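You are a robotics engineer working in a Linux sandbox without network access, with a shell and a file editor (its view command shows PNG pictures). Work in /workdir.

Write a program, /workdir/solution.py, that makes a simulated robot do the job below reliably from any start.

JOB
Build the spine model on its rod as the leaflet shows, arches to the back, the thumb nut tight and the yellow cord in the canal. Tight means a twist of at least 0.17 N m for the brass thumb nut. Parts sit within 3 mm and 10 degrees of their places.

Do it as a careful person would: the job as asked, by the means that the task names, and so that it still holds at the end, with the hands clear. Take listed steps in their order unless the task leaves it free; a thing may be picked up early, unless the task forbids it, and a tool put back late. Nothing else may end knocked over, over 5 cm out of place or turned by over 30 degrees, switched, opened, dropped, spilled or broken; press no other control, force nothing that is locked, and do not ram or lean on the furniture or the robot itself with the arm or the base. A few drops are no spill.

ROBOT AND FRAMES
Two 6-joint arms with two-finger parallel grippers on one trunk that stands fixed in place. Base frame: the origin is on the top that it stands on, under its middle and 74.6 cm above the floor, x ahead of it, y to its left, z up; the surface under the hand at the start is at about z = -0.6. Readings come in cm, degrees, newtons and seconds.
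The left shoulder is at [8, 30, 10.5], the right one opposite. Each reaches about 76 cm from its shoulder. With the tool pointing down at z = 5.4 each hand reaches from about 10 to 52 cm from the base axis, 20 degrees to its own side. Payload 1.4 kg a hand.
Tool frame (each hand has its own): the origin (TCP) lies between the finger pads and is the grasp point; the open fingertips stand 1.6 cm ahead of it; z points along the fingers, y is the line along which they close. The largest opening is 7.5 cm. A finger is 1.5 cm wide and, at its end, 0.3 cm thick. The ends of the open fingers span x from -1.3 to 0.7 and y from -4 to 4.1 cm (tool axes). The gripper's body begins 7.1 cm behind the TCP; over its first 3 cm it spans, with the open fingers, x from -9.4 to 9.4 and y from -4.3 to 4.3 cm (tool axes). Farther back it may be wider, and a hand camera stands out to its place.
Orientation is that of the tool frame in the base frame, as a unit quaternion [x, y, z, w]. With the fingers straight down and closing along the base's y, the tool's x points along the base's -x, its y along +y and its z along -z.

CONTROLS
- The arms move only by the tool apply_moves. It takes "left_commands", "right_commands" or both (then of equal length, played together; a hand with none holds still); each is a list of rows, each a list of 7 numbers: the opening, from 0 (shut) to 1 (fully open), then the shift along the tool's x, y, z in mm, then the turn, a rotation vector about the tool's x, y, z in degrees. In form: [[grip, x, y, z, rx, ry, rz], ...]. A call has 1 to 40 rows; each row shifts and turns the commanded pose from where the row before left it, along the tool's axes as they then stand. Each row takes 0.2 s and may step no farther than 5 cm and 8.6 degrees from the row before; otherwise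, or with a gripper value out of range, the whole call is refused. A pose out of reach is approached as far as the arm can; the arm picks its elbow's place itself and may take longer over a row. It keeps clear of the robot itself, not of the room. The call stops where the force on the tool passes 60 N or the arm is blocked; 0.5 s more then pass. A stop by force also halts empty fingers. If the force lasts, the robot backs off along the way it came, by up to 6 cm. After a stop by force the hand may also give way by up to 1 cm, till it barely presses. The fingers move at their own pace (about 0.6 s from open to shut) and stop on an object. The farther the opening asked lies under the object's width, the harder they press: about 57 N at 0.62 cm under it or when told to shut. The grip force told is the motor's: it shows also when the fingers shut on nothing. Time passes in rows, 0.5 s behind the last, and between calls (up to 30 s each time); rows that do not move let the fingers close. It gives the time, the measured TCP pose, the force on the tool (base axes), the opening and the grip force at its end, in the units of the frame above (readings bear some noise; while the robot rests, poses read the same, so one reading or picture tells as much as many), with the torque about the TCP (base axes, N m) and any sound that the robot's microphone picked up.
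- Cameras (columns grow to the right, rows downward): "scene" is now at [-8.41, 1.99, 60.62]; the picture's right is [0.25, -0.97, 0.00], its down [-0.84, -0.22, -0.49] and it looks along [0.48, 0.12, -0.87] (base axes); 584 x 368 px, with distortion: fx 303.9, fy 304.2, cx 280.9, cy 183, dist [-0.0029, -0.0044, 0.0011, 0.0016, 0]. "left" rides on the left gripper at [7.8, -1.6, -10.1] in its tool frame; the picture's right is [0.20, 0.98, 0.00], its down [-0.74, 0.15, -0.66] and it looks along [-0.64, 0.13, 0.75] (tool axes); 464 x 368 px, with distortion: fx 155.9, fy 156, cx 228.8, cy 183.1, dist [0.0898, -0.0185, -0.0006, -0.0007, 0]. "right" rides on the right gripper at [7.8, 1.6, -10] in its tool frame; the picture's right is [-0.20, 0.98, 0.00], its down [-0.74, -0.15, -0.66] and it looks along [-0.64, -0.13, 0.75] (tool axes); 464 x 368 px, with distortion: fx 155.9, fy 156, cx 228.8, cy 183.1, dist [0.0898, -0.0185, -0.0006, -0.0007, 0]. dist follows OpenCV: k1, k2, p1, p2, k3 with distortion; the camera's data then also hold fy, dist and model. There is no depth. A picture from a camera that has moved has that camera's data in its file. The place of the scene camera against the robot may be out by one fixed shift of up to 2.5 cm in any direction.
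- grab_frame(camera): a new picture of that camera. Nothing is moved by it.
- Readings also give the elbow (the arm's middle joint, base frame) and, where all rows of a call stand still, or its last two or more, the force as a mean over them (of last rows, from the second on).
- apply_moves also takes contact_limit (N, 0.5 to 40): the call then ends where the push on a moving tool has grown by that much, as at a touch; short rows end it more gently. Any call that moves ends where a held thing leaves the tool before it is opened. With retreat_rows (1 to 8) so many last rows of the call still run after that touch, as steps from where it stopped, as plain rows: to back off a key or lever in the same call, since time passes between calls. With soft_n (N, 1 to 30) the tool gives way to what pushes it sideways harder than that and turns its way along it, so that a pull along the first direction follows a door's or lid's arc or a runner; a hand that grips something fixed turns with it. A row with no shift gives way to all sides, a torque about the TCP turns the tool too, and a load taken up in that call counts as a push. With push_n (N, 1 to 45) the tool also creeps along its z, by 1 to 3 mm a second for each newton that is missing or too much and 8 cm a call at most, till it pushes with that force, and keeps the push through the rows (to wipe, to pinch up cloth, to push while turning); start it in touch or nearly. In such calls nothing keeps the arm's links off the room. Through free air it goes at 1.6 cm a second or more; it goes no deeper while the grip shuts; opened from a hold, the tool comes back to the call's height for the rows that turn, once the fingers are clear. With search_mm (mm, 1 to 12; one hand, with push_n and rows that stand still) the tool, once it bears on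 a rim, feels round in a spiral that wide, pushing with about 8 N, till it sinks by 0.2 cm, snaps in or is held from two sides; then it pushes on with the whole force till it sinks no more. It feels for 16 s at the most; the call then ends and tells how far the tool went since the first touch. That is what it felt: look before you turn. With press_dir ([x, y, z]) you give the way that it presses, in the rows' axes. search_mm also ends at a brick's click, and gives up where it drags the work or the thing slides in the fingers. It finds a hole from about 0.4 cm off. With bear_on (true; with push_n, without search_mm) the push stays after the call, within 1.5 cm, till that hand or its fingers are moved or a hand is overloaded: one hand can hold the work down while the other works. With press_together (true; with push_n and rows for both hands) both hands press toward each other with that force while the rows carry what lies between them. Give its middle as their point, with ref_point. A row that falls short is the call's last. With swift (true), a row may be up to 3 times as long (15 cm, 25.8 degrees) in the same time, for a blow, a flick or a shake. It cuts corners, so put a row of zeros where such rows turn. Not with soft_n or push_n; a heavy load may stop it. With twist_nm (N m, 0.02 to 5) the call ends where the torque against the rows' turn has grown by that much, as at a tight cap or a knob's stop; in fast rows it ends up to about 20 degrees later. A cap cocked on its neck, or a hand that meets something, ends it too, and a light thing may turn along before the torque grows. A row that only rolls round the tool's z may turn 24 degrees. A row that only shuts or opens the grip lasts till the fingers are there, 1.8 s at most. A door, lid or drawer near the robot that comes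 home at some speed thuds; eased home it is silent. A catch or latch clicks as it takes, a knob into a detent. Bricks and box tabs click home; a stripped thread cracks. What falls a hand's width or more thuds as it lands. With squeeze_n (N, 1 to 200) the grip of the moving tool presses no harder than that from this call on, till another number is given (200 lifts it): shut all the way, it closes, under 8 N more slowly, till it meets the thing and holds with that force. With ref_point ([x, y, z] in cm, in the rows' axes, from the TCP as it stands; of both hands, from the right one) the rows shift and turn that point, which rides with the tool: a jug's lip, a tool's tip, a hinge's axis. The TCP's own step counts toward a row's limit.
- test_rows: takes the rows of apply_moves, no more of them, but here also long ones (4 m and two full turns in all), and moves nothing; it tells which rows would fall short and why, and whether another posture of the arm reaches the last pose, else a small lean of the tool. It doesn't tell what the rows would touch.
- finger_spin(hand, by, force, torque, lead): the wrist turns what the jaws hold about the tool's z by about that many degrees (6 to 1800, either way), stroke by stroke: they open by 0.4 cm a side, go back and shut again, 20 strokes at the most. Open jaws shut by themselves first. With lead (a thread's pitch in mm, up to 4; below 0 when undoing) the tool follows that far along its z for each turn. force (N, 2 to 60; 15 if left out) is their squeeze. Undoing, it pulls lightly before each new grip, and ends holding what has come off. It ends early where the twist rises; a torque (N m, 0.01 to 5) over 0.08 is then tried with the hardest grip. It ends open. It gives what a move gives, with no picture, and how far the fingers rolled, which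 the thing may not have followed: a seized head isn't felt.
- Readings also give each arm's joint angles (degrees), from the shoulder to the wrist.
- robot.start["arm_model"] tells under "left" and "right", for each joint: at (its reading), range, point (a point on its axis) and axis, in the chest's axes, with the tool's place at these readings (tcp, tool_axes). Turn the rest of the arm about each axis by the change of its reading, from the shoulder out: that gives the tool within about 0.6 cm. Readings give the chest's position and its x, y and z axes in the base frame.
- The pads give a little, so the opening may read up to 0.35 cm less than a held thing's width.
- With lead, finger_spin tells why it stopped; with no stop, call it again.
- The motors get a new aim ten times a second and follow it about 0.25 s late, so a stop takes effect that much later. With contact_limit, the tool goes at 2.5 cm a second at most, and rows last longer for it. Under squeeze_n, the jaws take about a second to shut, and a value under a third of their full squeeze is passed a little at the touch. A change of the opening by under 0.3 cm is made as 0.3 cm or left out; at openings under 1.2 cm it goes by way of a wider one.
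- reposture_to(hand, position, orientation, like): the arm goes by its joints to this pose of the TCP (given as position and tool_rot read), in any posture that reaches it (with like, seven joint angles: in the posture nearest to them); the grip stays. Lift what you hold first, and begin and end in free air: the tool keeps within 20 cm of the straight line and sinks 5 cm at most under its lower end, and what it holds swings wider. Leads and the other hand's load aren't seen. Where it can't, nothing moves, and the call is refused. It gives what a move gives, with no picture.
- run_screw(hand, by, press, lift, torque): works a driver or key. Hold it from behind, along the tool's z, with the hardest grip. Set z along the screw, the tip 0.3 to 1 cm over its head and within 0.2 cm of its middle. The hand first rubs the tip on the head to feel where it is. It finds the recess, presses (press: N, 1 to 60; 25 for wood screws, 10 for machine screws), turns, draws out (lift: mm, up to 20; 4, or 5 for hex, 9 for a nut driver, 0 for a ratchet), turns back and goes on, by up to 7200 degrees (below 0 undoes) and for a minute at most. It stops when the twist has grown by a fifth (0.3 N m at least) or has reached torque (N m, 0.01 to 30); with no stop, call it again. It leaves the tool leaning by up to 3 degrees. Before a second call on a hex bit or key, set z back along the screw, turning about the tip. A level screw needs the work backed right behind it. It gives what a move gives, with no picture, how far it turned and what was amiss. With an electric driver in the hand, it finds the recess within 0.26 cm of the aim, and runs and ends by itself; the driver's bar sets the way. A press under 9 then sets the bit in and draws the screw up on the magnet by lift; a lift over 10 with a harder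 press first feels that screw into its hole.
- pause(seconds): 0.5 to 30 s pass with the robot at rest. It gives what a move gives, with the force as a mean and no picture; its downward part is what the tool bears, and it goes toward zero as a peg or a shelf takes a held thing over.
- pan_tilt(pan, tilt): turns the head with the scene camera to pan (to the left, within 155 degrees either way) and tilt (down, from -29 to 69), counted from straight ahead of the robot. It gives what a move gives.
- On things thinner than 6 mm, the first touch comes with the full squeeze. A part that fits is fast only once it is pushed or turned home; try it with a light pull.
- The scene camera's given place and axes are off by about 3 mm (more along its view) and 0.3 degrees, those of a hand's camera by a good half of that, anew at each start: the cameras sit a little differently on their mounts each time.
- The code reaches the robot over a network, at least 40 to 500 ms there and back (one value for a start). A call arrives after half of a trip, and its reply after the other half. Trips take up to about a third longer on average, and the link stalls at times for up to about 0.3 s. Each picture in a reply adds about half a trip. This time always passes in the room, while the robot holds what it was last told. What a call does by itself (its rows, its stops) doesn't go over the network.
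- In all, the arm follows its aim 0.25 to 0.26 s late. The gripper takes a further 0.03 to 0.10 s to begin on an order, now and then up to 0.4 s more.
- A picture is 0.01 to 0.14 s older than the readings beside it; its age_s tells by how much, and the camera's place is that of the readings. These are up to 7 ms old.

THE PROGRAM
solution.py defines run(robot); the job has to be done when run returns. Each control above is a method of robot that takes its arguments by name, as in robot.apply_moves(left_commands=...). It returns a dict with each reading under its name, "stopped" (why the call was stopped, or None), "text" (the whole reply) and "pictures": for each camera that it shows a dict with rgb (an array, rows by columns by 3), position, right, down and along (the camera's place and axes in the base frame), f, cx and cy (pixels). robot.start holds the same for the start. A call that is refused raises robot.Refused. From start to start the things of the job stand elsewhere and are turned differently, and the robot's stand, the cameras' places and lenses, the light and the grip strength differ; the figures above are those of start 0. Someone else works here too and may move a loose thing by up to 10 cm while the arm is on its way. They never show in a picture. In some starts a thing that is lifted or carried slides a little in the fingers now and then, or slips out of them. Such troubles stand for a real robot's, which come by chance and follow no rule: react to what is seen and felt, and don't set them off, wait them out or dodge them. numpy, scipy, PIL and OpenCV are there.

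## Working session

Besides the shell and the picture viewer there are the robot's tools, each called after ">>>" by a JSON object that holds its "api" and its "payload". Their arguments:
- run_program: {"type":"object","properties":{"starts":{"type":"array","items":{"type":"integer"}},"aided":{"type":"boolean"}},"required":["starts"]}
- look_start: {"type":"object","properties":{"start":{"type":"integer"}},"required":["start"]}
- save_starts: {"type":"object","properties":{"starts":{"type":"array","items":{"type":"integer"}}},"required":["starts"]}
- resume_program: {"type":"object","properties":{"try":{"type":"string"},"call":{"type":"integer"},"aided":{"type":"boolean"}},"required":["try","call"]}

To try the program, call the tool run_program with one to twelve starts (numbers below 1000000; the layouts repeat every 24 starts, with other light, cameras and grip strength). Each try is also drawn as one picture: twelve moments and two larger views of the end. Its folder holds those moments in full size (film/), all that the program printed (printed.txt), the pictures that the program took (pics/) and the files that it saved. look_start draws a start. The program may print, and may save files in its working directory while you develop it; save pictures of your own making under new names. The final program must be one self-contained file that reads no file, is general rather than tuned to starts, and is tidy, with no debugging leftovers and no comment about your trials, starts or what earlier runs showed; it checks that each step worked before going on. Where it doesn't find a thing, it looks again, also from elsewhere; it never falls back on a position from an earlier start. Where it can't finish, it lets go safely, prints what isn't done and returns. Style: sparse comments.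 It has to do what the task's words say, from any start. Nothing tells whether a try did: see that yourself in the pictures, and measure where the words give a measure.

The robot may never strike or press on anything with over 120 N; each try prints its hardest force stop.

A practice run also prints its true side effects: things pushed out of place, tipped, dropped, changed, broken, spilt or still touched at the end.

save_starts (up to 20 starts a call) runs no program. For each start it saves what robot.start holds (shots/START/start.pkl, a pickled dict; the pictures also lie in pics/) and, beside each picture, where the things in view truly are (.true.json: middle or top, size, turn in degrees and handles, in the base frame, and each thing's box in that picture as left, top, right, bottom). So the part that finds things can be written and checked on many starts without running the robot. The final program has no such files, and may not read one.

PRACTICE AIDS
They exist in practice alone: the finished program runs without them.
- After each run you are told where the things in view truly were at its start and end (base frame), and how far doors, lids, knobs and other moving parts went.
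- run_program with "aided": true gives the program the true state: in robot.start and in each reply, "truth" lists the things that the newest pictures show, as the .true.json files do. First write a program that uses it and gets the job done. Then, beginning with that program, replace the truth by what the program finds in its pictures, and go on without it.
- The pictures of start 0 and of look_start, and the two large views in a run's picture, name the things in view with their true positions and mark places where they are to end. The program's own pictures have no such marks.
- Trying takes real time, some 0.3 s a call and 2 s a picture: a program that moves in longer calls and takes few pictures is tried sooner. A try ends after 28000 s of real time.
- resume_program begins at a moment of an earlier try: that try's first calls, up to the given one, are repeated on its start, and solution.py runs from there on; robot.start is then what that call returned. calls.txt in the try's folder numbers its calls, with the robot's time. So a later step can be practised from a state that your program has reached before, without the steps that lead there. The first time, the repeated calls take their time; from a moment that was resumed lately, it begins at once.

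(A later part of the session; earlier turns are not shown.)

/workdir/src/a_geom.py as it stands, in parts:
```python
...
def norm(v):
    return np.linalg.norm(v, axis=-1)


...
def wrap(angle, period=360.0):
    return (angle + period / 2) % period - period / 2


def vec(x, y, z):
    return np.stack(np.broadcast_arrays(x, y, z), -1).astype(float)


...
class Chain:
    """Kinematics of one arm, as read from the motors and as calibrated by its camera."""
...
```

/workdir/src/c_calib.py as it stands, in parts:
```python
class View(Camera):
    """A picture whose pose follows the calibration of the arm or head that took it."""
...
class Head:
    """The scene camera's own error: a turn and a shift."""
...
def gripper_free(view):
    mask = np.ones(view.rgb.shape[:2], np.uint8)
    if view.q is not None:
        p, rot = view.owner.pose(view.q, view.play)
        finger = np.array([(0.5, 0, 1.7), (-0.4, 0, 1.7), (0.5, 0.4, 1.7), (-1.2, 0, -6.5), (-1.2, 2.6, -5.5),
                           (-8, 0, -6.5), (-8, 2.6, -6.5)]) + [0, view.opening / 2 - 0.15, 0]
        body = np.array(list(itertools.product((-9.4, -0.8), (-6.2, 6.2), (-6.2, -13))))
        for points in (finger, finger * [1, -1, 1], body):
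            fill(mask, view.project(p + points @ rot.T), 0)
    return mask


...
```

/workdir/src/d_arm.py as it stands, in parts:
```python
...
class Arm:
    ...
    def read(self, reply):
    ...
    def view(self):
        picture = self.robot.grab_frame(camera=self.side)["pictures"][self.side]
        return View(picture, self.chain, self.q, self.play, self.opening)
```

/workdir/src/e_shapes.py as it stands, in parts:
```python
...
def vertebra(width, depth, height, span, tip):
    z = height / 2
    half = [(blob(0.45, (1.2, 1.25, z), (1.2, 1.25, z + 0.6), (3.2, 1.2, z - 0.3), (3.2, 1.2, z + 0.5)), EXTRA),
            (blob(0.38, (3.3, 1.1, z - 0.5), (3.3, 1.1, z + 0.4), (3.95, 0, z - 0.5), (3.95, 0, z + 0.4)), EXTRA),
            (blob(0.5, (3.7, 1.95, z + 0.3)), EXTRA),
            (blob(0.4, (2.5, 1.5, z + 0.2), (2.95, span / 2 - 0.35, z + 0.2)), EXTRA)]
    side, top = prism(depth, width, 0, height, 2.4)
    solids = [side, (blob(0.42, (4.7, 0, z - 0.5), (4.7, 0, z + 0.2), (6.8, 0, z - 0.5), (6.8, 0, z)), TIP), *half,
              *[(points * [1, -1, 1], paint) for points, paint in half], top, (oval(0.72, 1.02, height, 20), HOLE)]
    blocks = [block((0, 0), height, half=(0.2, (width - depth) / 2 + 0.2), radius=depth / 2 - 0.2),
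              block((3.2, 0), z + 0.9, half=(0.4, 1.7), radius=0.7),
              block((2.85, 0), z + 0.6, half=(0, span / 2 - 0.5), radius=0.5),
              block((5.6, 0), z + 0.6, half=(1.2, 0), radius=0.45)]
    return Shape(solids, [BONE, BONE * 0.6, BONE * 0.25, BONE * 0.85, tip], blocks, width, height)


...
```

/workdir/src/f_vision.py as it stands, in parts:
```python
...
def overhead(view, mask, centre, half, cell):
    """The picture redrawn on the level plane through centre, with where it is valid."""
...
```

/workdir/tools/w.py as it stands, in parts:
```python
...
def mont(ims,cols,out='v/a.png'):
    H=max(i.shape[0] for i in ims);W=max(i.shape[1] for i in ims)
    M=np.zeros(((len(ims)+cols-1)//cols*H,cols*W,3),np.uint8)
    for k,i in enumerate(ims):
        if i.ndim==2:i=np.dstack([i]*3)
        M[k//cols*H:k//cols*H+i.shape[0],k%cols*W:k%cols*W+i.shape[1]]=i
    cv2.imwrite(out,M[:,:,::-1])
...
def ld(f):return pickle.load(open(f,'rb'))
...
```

```bash
cd /workdir && cat src/x_exp.py e13.py tools/w.py tools/cal11.py tools/g11.py tools/shots.py tools/mock0.py pr.sh; ls runs shots/0 shots/0/pics
```

```text
import pickle,time
np.set_printoptions(suppress=True,precision=2,linewidth=200)
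LOG=[];MOV=[]
CAL={'left':[0.122, -0.875, -0.003, 0.563, -0.08, 0.456, 0.161, 0.439, 0.911, -0.56, -0.84, 0.076, 0.284, -0.035, -0.446, -0.105, 0.091, -0.03, -0.041, -0.195, 0.076, -0.033],'right':[-0.175, -0.67, 0.041, 0.95, 0.214, 0.13, 0.246, -0.052, 2.416, 1.12, -0.287, 0.038, 0.114, 0.212, -0.639, -0.084, -0.305, 0.117, -0.014, -0.18, 0.17, -0.048]}
class X(Arm):
    def read(s,d):
        super().read(d)
        if hasattr(s,'aim'):
            extra=[l for l in d['text'].split('\n') if l and not l.startswith(('clock','left_','right_','chest','head','left joints','right joints'))]
            if extra or d['stopped']:print('   !!',d['stopped'],extra)
    def send(s,path,**k):
        q0=s.q;a0=s.aim;super().send(path,**k);MOV.append((s.side,q0,a0,path,s.q,s.goal,s.reply[s.side+'_ft_force'],s.reply[s.side+'_wrist_torque']))
    def say(s,tag):
        d=s.reply;p,R=s.pose();pg,Rg=s.target();k=s.side
        print(f"{d['clock']:.0f} {k[0]} {tag} p",p,'e',p-pg,to_rotvec(R@Rg.T).round(1),'F',np.array(d[k+'_ft_force']),'T',np.array(d[k+'_wrist_torque']),'op',s.opening,d[k+'_gripper_force'])
    def snap(s,name='',cam=None,show=()):
        cam=cam or s.side;d=s.robot.grab_frame(camera=cam)
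        LOG.append(dict(name=name,side=cam,pic=d['pictures'][cam],q=s.q,play=s.play,opening=s.opening,truth=d.get('truth')))
        T=d.get('truth') or []
        for n in show:
            ts=[t for t in T if n in t['name']]
            if ts:t=min(ts,key=lambda t:norm(t['centre']-s.pose()[0]));print('      ',name,n,np.add(t['centre'],[0,0,.5]),'yaw',t['yaw'],'tilt',t['tilt'],{k:v for k,v in t.items() if k not in('name','centre','size','yaw','tilt','foot_top_z')})
        return T
    def go(s,p,R,skip=None,load=None):
        q=s.chain.joints(np.array(p,float),R);B=Body(s.chain,max(s.opening,s.grip*7.5),load);bl=[b for n,b in BL.items() if n!=skip]
        o=[a for a in ARMS if a is not s][0];Bo=Body(o.chain,7.5);oth=np.c_[Bo.centres(o.q),Bo.radii]
        f=lambda q:np.minimum(B.clearance(q,bl,oth),B.height(q)-1)
        m=min(1.5,f(q)-.1,f(s.goal)-.1)
        if m<0:print('tight',f(q),f(s.goal),q)
        assert f(q)>-1
        s.swing(route(s.chain,s.goal,q,lambda q:f(q)>m))
ARMS=[];BL={}
def run(robot):
    if 'arm_model' not in robot.start:print('no arm_model');robot.start['arm_model']=pickle.load(open('/workdir/runs/009_start11/start.pkl','rb'))['arm_model']
    ARMS.extend([X(robot,'left'),X(robot,'right')])
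    for a in ARMS:a.chain.cal=np.array(CAL[a.side])
    BL.update(rod=block((35.3,-8.7),27.3,radius=.5),sac=block((36.3,-8.7),5.3,radius=5),plate=block((36.3,-8.7),1.5,half=(7.5,8.5)),holder=block((45.9,-47.4),7.8,half=(4,4)),leaf=block((58.7,17.6),26.5,half=(9.6,21)))
    try:main(robot,*ARMS)
    except Exception:
        import traceback;print(traceback.format_exc())
    pickle.dump(LOG,open('D.pkl','wb'));pickle.dump(MOV,open('M.pkl','wb'));pickle.dump(robot.start,open('start.pkl','wb'));print(' '*3000)
ROD=vec(35.3,-8.72,0);TIP=np.array([.7,0,1.6])
def pick(A,c,yaw,tilt,w,lift=0.1,sq=25,show=()):
    T=attitude(yaw,tilt);c=vec(*c[:2],0);tip=T@TIP;g=c+UP*(lift-tip[2])-tip*[1,1,0]*(tilt>20)
    A.jaws(w+1.6);A.go(g+UP*4,T);A.line(g+UP*.8);A.settle();A.say('low');A.line(g);A.jaws(0,squeeze_n=sq);A.say('shut');A.snap('shut',show=show)
    p,Q=A.pose();off=Q.T@(c-p);A.line(g+UP*5);A.snap('up',show=show);return off
def put(A,off,c,yaw,tilt,w,show=()):
    T=attitude(yaw,tilt);g=vec(*c[:2],0)-T@off;A.go(g+UP*5,T);A.line(g+UP*.5);A.settle();A.line(g);A.jaws(w+1.6);A.line(g+UP*5);return A.snap('put',show=show)
def thread(R,off,t0,t1,zs,show):
    T=attitude(2,t0);at=lambda z,T:ROD+UP*z-T@off
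    R.go(at(30,T)-heading(2)*4,T);R.line(at(30,T));R.line(at(27.8,T));R.say('over');R.settle();R.say('over');R.snap('over',show=show)
    R.line(at(26,T),step=.4);R.say('on');R.snap('on',show=show)
    if R.pose()[0][2]-R.target()[0][2]>.5:raise Trouble('missed')
    T=attitude(2,t1);R.line(at(25,T),T);R.say('pivot')
    for z in zs:
        R.line(at(z,T),step=.8);R.say('z%g'%z);R.snap('slide',show=show)
        if R.pose()[0][2]-R.target()[0][2]>1:break
def probe(R,off,t0,name,offs,depth=.7):
    T=attitude(2,t0);at=lambda z,d=(0,0):ROD+vec(*d,z)-T@off
    R.go(at(30)-heading(2)*4,T);R.line(at(30))
    for d in offs:
        R.line(at(28,d));R.line(at(27.55,d));R.settle(.04);p,Q=R.pose();h0=p+Q@off-ROD
        tr=R.snap();t=min([t for t in tr if name in t['name']],key=lambda t:norm(t['centre']-p));s=[t['centre'] for t in tr if 'stand' in t['name']]
        R.line(at(27.3-depth,d),step=.25);p,Q=R.pose();h=p+Q@off-ROD
        print(d,'hover',h0,'true',t['centre'],t['yaw'],t['tilt'],'end',h,'IN' if h[2]<27.3-depth+.3 else 'out',R.reply['right_ft_force'],s)
        R.line(at(27.8,d),step=.4)
def search(R,off,t0,name,offs,**kw):
    T=attitude(2,t0);at=lambda z,d=(0,0):ROD+vec(*d,z)-T@off
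    for d in offs:
        R.line(at(28.5,d));R.line(at(27.5,d));p,Q=R.pose();h0=p+Q@off-ROD;t0=R.reply['clock']
        R.send(R.aim[None],press_dir=(-R.chain.pose(R.aim)[1][2]).tolist(),**kw);p,Q=R.pose();h=p+Q@off-ROD
        tr=R.snap();t=min([t for t in tr if name in t['name']],key=lambda t:norm(t['centre']-p));s=[(t['centre'],t['tilt']) for t in tr if 'stand' in t['name']]
        print(d,'hover',h0,'end',h,'true',t['centre'],t['yaw'],t['tilt'],R.reply['right_ft_force'],s,'dt',round(R.reply['clock']-t0,1))
        R.aim=R.goal=R.q;R.line(p+UP*(29-h[2]),step=.8);R.say('lifted');R.sync()
PARK=np.array([0,-35,90,20,90,0.])
def main(robot,L,R):
    TT=[]
    def merge(T):
        for t in T or []:
            if not any(u['name']==t['name'] and norm(np.subtract(u['centre'],t['centre']))<2 for u in TT):TT.append(t)
    merge(robot.start['truth'])
    for A in (L,R):
        A.chain.cal=np.zeros(22);A.chain.cal[[1,3,5,8]]=-.8,.6,.4,1.5
        A.sync();p,Q=A.pose();d=unit((p-A.chain.base)*[1,1,0]);b=A.chain.base*[1,1,0]
        A.swing([A.chain.joints(b+d*20+UP*16,attitude(bearing(d),0)),A.chain.joints(b+d*20+UP*32,attitude(bearing(d),55)),PARK]);A.say('park');A.snap('park')
    for pan in (55,0,-55):
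        robot.pan_tilt(pan=pan,tilt=58);merge(L.snap('scene','scene'))
    BL.clear();z0=TT[0]['foot_top_z'][0]
    get=lambda k:[t for t in TT if k in t['name']]
    s=get('stand')[0];back=s['yaw']+90;c=vec(*s['centre'][:2],0);rod=c-1.25*heading(back)
    BL.update(rod=block(rod,27.3,radius=.5),sac=block(c,5.6,radius=5.5),floor=block((40,0),2.5,half=(60,100)))
    for t in get('holder'):BL['holder']=block(t['centre'],7.8,t['yaw'],half=(4,4))
    t=get('leaflet')[0]
    for k in range(4):BL[k]=block(t['centre']+heading(t['yaw']+90)*k*1.9,6.7*(k+1),t['yaw']+90,half=(9.7-k*1.9,21))
    BL['wall']=block((30,c[1]-108),90,half=(90,50))
    def ok(A,q,m):return Body(A.chain,7.5).clearance(q,list(BL.values()))>m
    def tour(A,Q,names):
        Q=list(Q);names=list(names)
        while Q:
            i=int(np.argmin([abs(q-A.goal).max() for q in Q]));q=Q.pop(i);n=names.pop(i)
            try:A.go(*A.chain.pose(q));merge(A.snap(n))
            except Trouble as e:print(e)
    rng=np.random.default_rng(1)
    for A in (L,R):
        m=A.chain.mirror;b=A.chain.base*[1,1,0]
        az,r,z,dy,ti,le=rng.uniform([-20,20,9,-80,-10,-20],[65,45,26,80,50,20],(400,6)).T
        Q=A.chain.joints(b+heading(-m*az)*r[:,None]+UP*z[:,None],attitude(-m*az+dy,ti)@turn(0,le));Q=Q[ok(A,Q,4)&(A.chain.room(Q)>4)]
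        S=[Q[0]]
        while len(S)<12:S.append(Q[norm((Q[:,None]-np.array(S))*[1,1,1,1,1,.5]).min(1).argmax()])
        tour(A,S,['dance']*12)
        S=[];N=[]
        for t in TT:
            p=vec(*t['centre'][:2],0)
            if t['size'][2]>10 or 'holder' in t['name'] or p[1]*m<0:continue
            for ti,dy in itertools.product((5,-10,20,32,45),(0,35,-35,70,-70,100,-100)):
                y=bearing(p-b)+dy;T=attitude(y,ti);q=A.chain.joints(p+UP*7+heading(y)*(1.5+ti*.05),T)
                if A.chain.room(q)>4 and ok(A,q,2.3):S.append(q);N.append(t['name']);break
            else:print('no view',t)
        tour(A,S,N)
        if c[1]*m>0:
            az=bearing(rod-b);S=[A.chain.joints(rod-heading(y)*d+UP*z,attitude(y,ti)) for y,ti,d,z in ((back,50,5,30),(back,45,5,20),(back,25,9,14),(az-m*35,42,5,30),(az-m*35,42,5,20),(az-m*40,25,9,14))]
            S=[q for q in S if ok(A,q,2)];print(len(S),'rod views');tour(A,S,['rod']*len(S))
        A.go(*A.chain.pose(PARK));A.say('end')
    print(len(TT),'things');pickle.dump(TT,open('TT.pkl','wb'))
import sys,pickle,json,glob,os,time
for _f in sorted(glob.glob('/workdir/src/[a-w]_*.py')):exec(compile(open(_f).read(),_f,'exec'))
np.set_printoptions(suppress=True,precision=2,linewidth=170)
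def mont(ims,cols,out='v/a.png'):
    H=max(i.shape[0] for i in ims);W=max(i.shape[1] for i in ims)
    M=np.zeros(((len(ims)+cols-1)//cols*H,cols*W,3),np.uint8)
    for k,i in enumerate(ims):
        if i.ndim==2:i=np.dstack([i]*3)
        M[k//cols*H:k//cols*H+i.shape[0],k%cols*W:k%cols*W+i.shape[1]]=i
    cv2.imwrite(out,M[:,:,::-1])
def warp(cam,P,img=None):
    uv=cam.project(P).astype(np.float32);return cv2.remap(cam.rgb if img is None else img,uv[...,0],uv[...,1],cv2.INTER_CUBIC)
def ld(f):return pickle.load(open(f,'rb'))
def thing(t):
    n=t['name'];k=next((k for k in ('holder','stand','leaflet','disc','collar','nut','cord',*TIPS) if k in n.split()),None);c=vec(*t['centre'][:2],0);y=t['yaw']+90
    if k is None or k=='stand' and 'spine' not in n:return None
    if k in TIPS:c=c-heading(y)*(t['size'][1]-VERTEBRAE[k][1])/2
    if k=='stand':c=c-heading(y)*1.25
    if k=='cord':c=c-heading(y)*2.4
    return Thing(k,c,y)
def draw(v,things,s=2,col=(255,0,255),im=None):
    im=cv2.resize(v.rgb,None,fx=s,fy=s,interpolation=cv2.INTER_CUBIC) if im is None else im
    for t in things:
        for pts,l in t.shape.solids:
            uv=(v.project(pts@turn(2,t.yaw).T+t.p)+.5)*s-.5;cv2.polylines(im,[cv2.convexHull((uv*16).astype(np.int32))],True,col,1,cv2.LINE_AA,4)
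    return im
def crop(v,t,size=300,others=()):
    uv=v.project(t.shape.points@turn(2,t.yaw).T+t.p);c=(uv.min(0)+uv.max(0))/2;s=min(size/(np.ptp(uv,axis=0).max()*1.15+6),8)
    im=cv2.getRectSubPix(draw(v,[t,*others],s),(size,size),tuple(map(float,(c+.5)*s)));cv2.putText(im,'%s %.2f'%(t.kind,t.score),(2,12),0,.45,(255,255,0));return im
import sys;sys.path.insert(0,'tools')
from w import *
st=ld('runs/008_start11/start.pkl')
C={s:Chain(st,s) for s in('left','right')};H=Head()
def old(d):
    s=d['side'];ch=C[s];q=np.array(d['rd'][s+'_joint angles'],float)[JOINTS]
    return q
D5=ld('runs/005_start11/D.pkl');prev={}
for d in D5:
    d['q']=old(d);d['play']=np.sign(d['q'][0]-prev.get(d['side'],0));prev[d['side']]=d['q'][0]
D7=ld('runs/007_start11/D.pkl');D8=ld('runs/008_start11/D.pkl')
def mk(d):return View(d['pic'],C[d['side']],d['q'],d['play'])
discs=[t for t in st['truth'] if t['name']=='spinal disc']
def marks(K):
  K.marks=K.marks[:0]
  for v in K.views:
    for n,t in enumerate(discs):
        c=np.r_[t['centre'][:2],.4];g=np.arange(-5,5,.05);P=c+vec(*np.meshgrid(g,g,indexing='ij'),0)
        if unit(v.p-c)[2]<.3:continue
        im=warp(v,P).astype(float);uv=v.project(P);ins=(uv>2).all(-1)&(uv<np.array(v.rgb.shape[1::-1])-3).all(-1)
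        b=im[...,2];m=(b>(np.percentile(b,97)+np.median(b))/2)&(im[...,2]>im[...,0]*1.05);m=ndimage.binary_fill_holes(m);l,k=ndimage.label(m)
        if not k:continue
        m=l==np.argmax(np.bincount(l.ravel())[1:])+1
        if not ins[ndimage.binary_dilation(m,iterations=3)].all():continue
        if m[0].any() or m[-1].any() or m[:,0].any() or m[:,-1].any():continue
        hull=cv2.contourArea(cv2.convexHull(np.argwhere(m)));A=m.sum()*.0025;el=unit(v.p-c);exp=10.7+.65*3.7*norm(el[:2])/el[2]
        if hull*.0025>A*1.02 or abs(A/exp-1)>.2:continue
        K.mark(v,n,P[m].mean(0))
if __name__=='__main__':
  t0=time.time();K=Calibration([C['left'],C['right'],H])
  for d in [d for d in D5 if d['rd'][d['side']+'_position'][2]>6][::2]+D7[:26]+D8[:25]:K.add(mk(d))
  K.add(View(st['pictures']['scene'],H))
  print(len(K.views),len(K.pairs),time.time()-t0);print(K.solve(),time.time()-t0)
  for it in range(2):
    marks(K);print(len(K.marks),K.solve());a,b=K.misfit(np.concatenate([o.cal for o in K.owners]));print(np.median(abs(a))*156,np.median(norm(b))*156)
  for o in K.owners:print(o.cal)
  X=[]
  for n,t in enumerate(discs):
    pts=[]
    for m in K.marks[K.marks[:,1]==n]:
        v=K.views[int(m[0])];r=v.rot@m[4:];pts.append(v.p+r*(.4-v.p[2])/r[2])
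    pts=np.array(pts);X.append(np.median(pts,0));print(t['centre'],np.median(pts,0),np.median(abs(pts-np.median(pts,0)),0),len(pts))
  pickle.dump(([o.cal for o in K.owners],np.array(X),np.array([t['centre'] for t in discs])),open('v/cal11.pkl','wb'))
from cal11 import *
cals,X,T=ld('v/cal11.pkl');sh=(T-X).mean(0);sh[2]=.28;sh[0]+=.1;sh[1]+=.05
for o,c in zip([C['left'],C['right'],H],cals):o.cal=c.copy();o.cal[3:6]+=sh
V7=[mk(d) for d in D7];V8=[mk(d) for d in D8];V5=[mk(d) for d in D5]
TR={t['name'].split()[0] if 'spinal' not in t['name'] else t['name'].split()[1]:t for t in st['truth']}
def grid(im,ppc,o):
    im=im.copy()
    for k in range(-12,13):
        a=int(round(o[0]+k*ppc));b=int(round(o[1]+k*ppc));col=np.array((255,0,255) if k==0 else (0,255,255))
        if 0<=a<im.shape[1]:im[::3,a]=col
        if 0<=b<im.shape[0]:im[b,::3]=col
    return im
from w import *
def truth(n):
    T=[]
    for c in('scene','left','right'):
        j=json.load(open(f'shots/{n}/pics/000_{c}.true.json'))
        for t in (j if isinstance(j,list) else j['things']):
            if not any(u['centre']==t['centre'] for u in T):T.append(dict(t,cam=c))
    return T
import sys,pickle,os
sys.argv+=['']
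ns={};exec(compile(open('solution.py').read(),'solution.py','exec'),ns);globals().update(ns)
class Mock:
    class Refused(Exception):pass
    def __init__(s,st):
        s.start=st;s.ch={k:Chain(st,k) for k in('left','right')};s.d=dict(st);s.d['text']='';s.P={k:s.ch[k].nominal(np.array(st[k+'_joint angles'])[JOINTS]) for k in s.ch}
    def out(s,k):
        q=s.ch[k].nominal_joints(*s.P[k]);s.d[k+'_joint angles']=np.insert(q,2,0);s.d[k+'_position']=s.P[k][0];return dict(s.d)
    def apply_moves(s,**kw):
        for k in s.ch:
            for r in kw.get(k+'_commands',[]):
                assert norm(r[1:4])<50 and norm(r[4:])<8.6,r
                p,R=s.P[k];s.P[k]=p+R@r[1:4]/10,R@from_rotvec(r[4:]);s.d[k+'_opening']=r[0]*7.5;s.d['clock']+=.2
            s.out(k)
        s.d['clock']+=.7;return dict(s.d)
    def reposture_to(s,hand,position,orientation):s.P[hand]=np.array(position),Rotation.from_quat(orientation).as_matrix();return s.out(hand)
    def pan_tilt(s,pan,tilt):return dict(s.d)
    def grab_frame(s,camera):return s.start
st=pickle.load(open('runs/009_start11/start.pkl','rb'));st["truth"].append(dict(name="spine stand",centre=[36.3,-8.7,13],yaw=-88,size=[17,15,27]));m=Mock(st);os.chdir('/tmp');run(m)
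#!/bin/sh
cd /workdir; d=$(ls -d runs/* | tail -1); echo $d; cut -c1-${1:-200} $d/printed.txt | grep -v '^ *$' | grep -v '^ *[~^]*$' | tr -s ' '
runs:
002_start0
004_start11
005_start11
005_start35
005_start59
006_start11
006_start2
007_start11
008_start11
009_start11
010_start11
011_start11
012_start11
012_start35
013_start11
014_start11
015_start11
016_start11
017_start11
018_start24
018_start26
018_start28
018_start38

shots/0:
pics
start.pkl

shots/0/pics:
000_left.json
000_left.png
000_left.true.json
000_right.json
000_right.png
000_right.true.json
000_scene.json
000_scene.png
000_scene.true.json
```

View /workdir/start0/pics/000_scene.png

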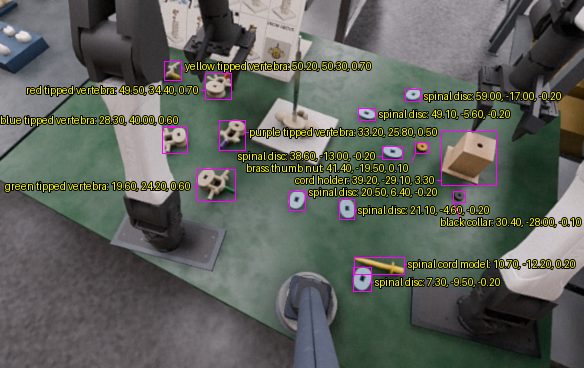

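```bash
cd /workdir && sed -i "s/def mk(d):return View(d\['pic'\],C\[d\['side'\]\],d\['q'\],d\['play'\])/def mk(d):return View(d['pic'],C[d['side']],d['q'],d['play'],d.get('opening',7.5))/" tools/cal11.py && cat > /tmp/t1.py <<'E'
import sys;sys.path.insert(0,'tools')
from w import *
D=ld('runs/018_start38/D.pkl');st=ld('runs/018_start38/start.pkl');TT=ld('runs/018_start38/TT.pkl')
C={s:Chain(st,s) for s in('left','right')};H=Head()
print([(i,d['name'][:8],d['side'][0]) for i,d in enumerate(D)])
V=[View(d['pic'],H) if d['side']=='scene' else View(d['pic'],C[d['side']],d['q'],d['play'],d['opening']) for d in D]
ims=[]
for i in [i for i,d in enumerate(D) if d['name']=='rod']:
    v=V[i];m=gripper_free(v);im=v.rgb.copy();c,_=cv2.findContours(1-m,cv2.RETR_LIST,cv2.CHAIN_APPROX_NONE);cv2.drawContours(im,c,-1,(255,0,255),1);ims.append(im)
mont(ims,3)
mont([V[i].rgb for i in (2,3,4)]+[V[0].rgb],2,'v/b.png')
E
python3 /tmp/t1.py
```

```text
[(0, 'park', 'l'), (1, 'park', 'r'), (2, 'scene', 's'), (3, 'scene', 's'), (4, 'scene', 's'), (5, 'dance', 'l'), (6, 'dance', 'l'), (7, 'dance', 'l'), (8, 'dance', 'l'), (9, 'dance', 'l'), (10, 'dance', 'l'), (11, 'dance', 'l'), (12, 'dance', 'l'), (13, 'dance', 'l'), (14, 'dance', 'l'), (15, 'dance', 'l'), (16, 'dance', 'l'), (17, 'blue tip', 'l'), (18, 'purple t', 'l'), (19, 'yellow t', 'l'), (20, 'molar to', 'l'), (21, 'premolar', 'l'), (22, 'green ti', 'l'), (23, 'dance', 'r'), (24, 'dance', 'r'), (25, 'dance', 'r'), (26, 'dance', 'r'), (27, 'dance', 'r'), (28, 'dance', 'r'), (29, 'dance', 'r'), (30, 'dance', 'r'), (31, 'dance', 'r'), (32, 'dance', 'r'), (33, 'dance', 'r'), (34, 'dance', 'r'), (35, 'red tipp', 'r'), (36, 'orange t', 'r'), (37, 'spinal d', 'r'), (38, 'spinal d', 'r'), (39, 'spinal c', 'r'), (40, 'spinal d', 'r'), (41, 'spinal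 d', 'r'), (42, 'spinal d', 'r'), (43, 'black co', 'r'), (44, 'spinal d', 'r'), (45, 'rod', 'r'), (46, 'rod', 'r'), (47, 'rod', 'r'), (48, 'rod', 'r'), (49, 'rod', 'r'), (50, 'rod', 'r')]
```

View /workdir/v/a.png

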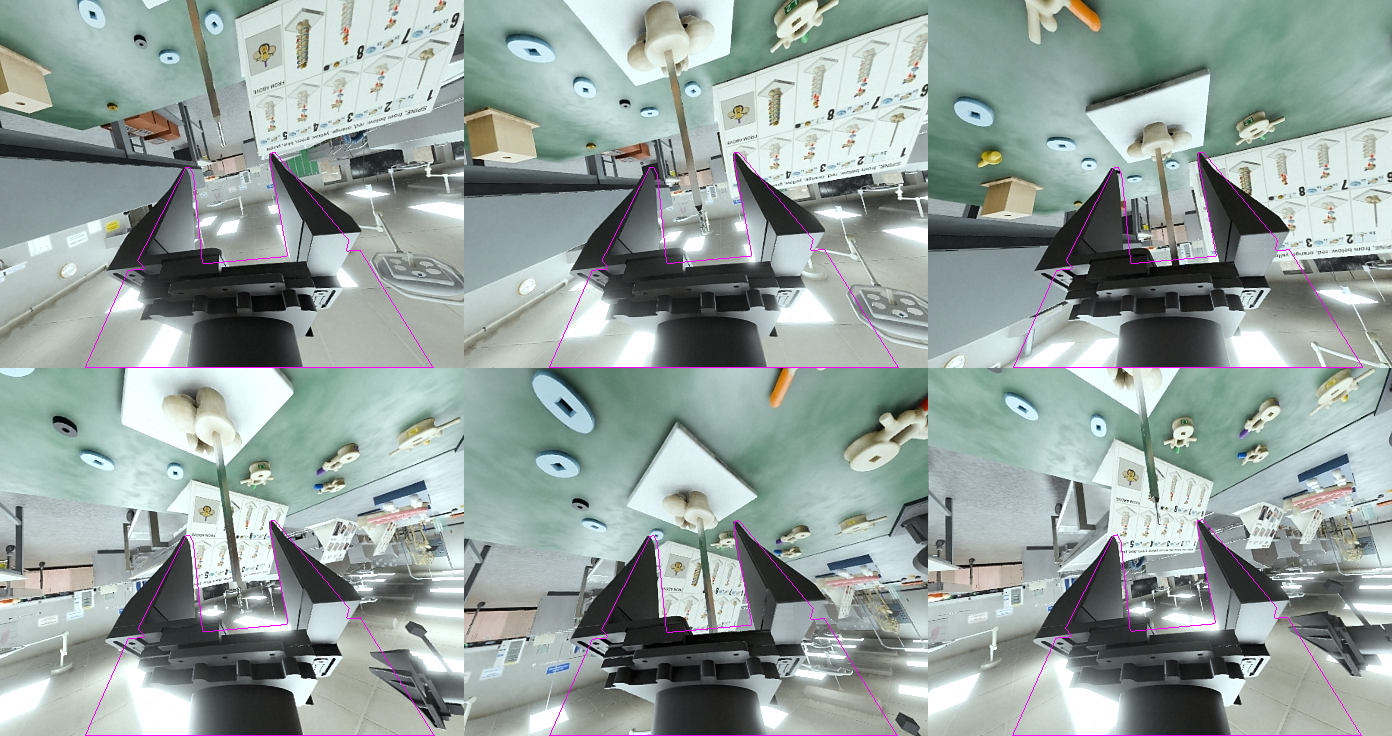

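View /workdir/v/b.png

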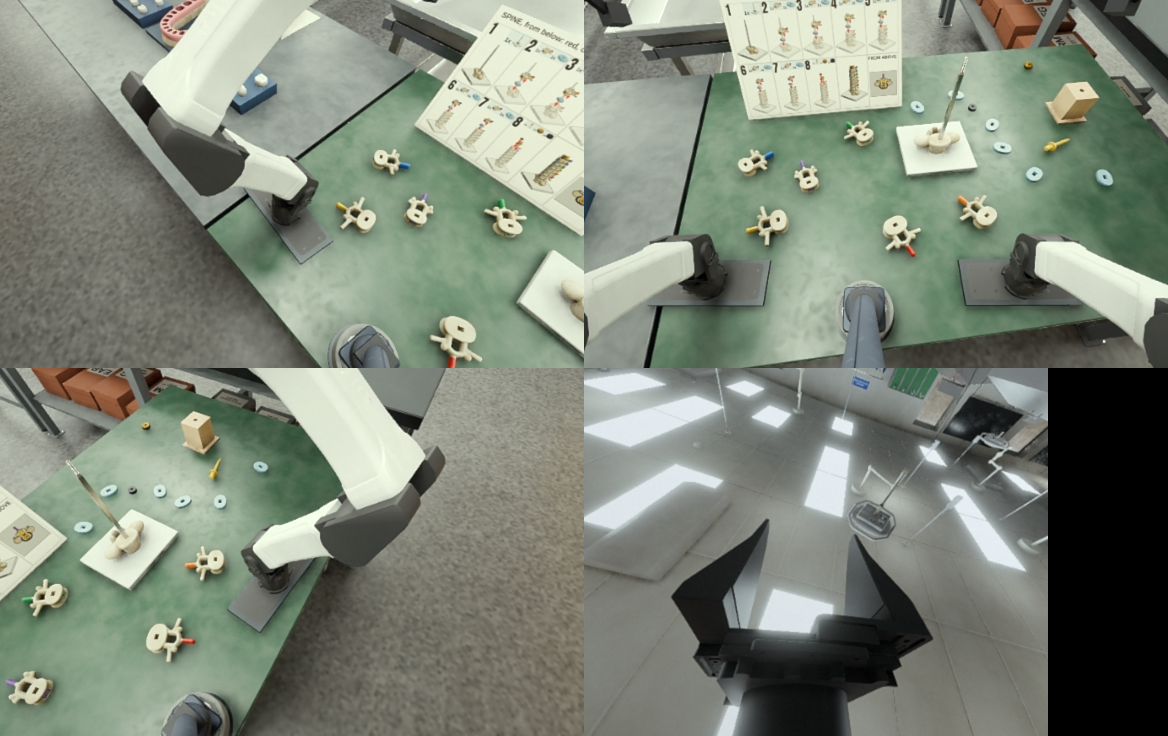

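```bash
cd /workdir && python3 - <<'E'
import re
p='src/c_calib.py';s=open(p).read()
s=s.replace("""        finger = np.array([(0.5, 0, 1.7), (-0.4, 0, 1.7), (0.5, 0.4, 1.7), (-1.2, 0, -6.5), (-1.2, 2.6, -5.5),
                           (-8, 0, -6.5), (-8, 2.6, -6.5)]) + [0, view.opening / 2 - 0.15, 0]
        body = np.array(list(itertools.product((-9.4, -0.8), (-6.2, 6.2), (-6.2, -13))))""",
"""        finger = np.array([(0.5, 0, 1.8), (-0.4, 0, 1.8), (0.5, 0.6, 1.8), (-1.2, 0, -6.5), (-0.8, 3.0, -4.2),
                           (-1.2, 3.0, -6.5), (-8, 0, -6.5)]) + [0, view.opening / 2 - 0.15, 0]
        body = np.array(list(itertools.product((-9.4, -1.2), (-5.9, 5.9), (-5.6, -13))))""")
open(p,'w').write(s)
p='src/e_shapes.py';s=open(p).read()
s=s.replace("(2.95, span / 2 - 0.35, z + 0.2)","(2.95, span / 2 - 0.5, z + 0.2)").replace("(6.8, 0, z - 0.5), (6.8, 0, z))","(6.7, 0, z - 0.5), (6.7, 0, z))")
open(p,'w').write(s)
E
cat > /tmp/t2.py <<'E'
import sys;sys.path.insert(0,'tools')
from shots import *
def find_table(view):
    image, valid, points = overhead(view, gripper_free(view), vec(35, 0, 0), 100, 1.0)
    green = np.log(image + 10) @ [-0.6, 1, -0.4]
    middle = norm(points - [25, 0, 0]) < 20
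    level = 0.45 * np.median(green[middle & (valid > 0)]) + 0.55 * np.percentile(green[valid > 0], 30)
    labels = ndimage.label(ndimage.binary_opening((green > level) & (valid > 0), iterations=2))[0]
    sizes=np.bincount(labels.ravel());sizes[0]=0
    top = sizes[labels]>100
    centre, size, yaw = cv2.minAreaRect(points[top][:, :2].astype(np.float32))
    im=image.astype(np.uint8);im[top]//=2;im[top,0]+=120
    cv2.polylines(im,[(cv2.boxPoints((centre,size,yaw))-[35,0]+100).astype(int)],True,(255,255,0))
    return centre,size,yaw,im
ims=[]
for n in range(24):
    st=ld(f'shots/{n}/start.pkl');v=View(st['pictures']['scene'],Head());c,s,y,im=find_table(v);print(n,np.array(c),np.sort(s),round(wrap(y,90),1));ims.append(im)
for n in (24,26,28,38):
    D=ld(f'runs/018_start{n}/D.pkl');v=View(D[3]['pic'],Head());c,s,y,im=find_table(v);print(n,np.array(c),np.sort(s),round(wrap(y,90),1));ims.append(im)
mont(ims,7)
E
python3 /tmp/t2.py | paste - -
```

```text
0 [37.12  9.34] [ 80.31 127.39] -10.7	1 [45.38 -4.83] [ 97.65 121.6 ] 11.8
2 [52.41 -9.26] [123.17 128.65] 3.3	3 [32.35 19.42] [ 80.25 122.15] 2.9
4 [39.52 15.44] [ 91.8  158.45] 28.2	5 [33.61 16.59] [ 80.9  118.31] -5.7
6 [35.67 17.53] [ 79.64 122.41] -4.8	7 [ 35.3  -18.96] [ 82.03 121.52] 8.6
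8 [34.71 12.56] [ 81.29 122.35] -12.4	9 [35.04 10.24] [ 77.27 123.46] -9.5
10 [28.74 15.73] [ 72.01 138.29] 12.1	11 [35.43 -8.39] [ 82.64 123.51] 2.6
12 [31.9  21.55] [ 80.34 121.33] 4.5	13 [34.29 16.16] [ 81.41 125.03] -7.6
14 [ 36.62 -17.72] [ 81.05 121.1 ] 7.4	15 [ 36.04 -11.81] [ 82.28 123.24] 9.2
16 [43.2   1.87] [ 87.9  180.69] 33.9	17 [35.46 16.79] [ 80.99 121.62] -6.2
18 [ 35.37 -18.02] [ 82.36 124.22] -3.8	19 [41.52 -4.86] [ 93.36 182.16] 32.9
20 [ 34.25 -12.64] [ 82.91 123.7 ] 10.3	21 [33. 20.] [ 80. 120.] 0.0
22 [36.02 11.32] [ 80.17 125.16] -12.3	23 [32.87 15.35] [ 80.73 123.9 ] -6.3
24 [39.07 11.59] [ 83.28 124.69] -11.7	26 [ 31.49 -10.3 ] [ 82.65 122.45] 3.1
28 [35.  21.5] [ 82. 123.] 0.0	38 [ 38.37 -18.18] [ 82.56 123.82] 7.2
```

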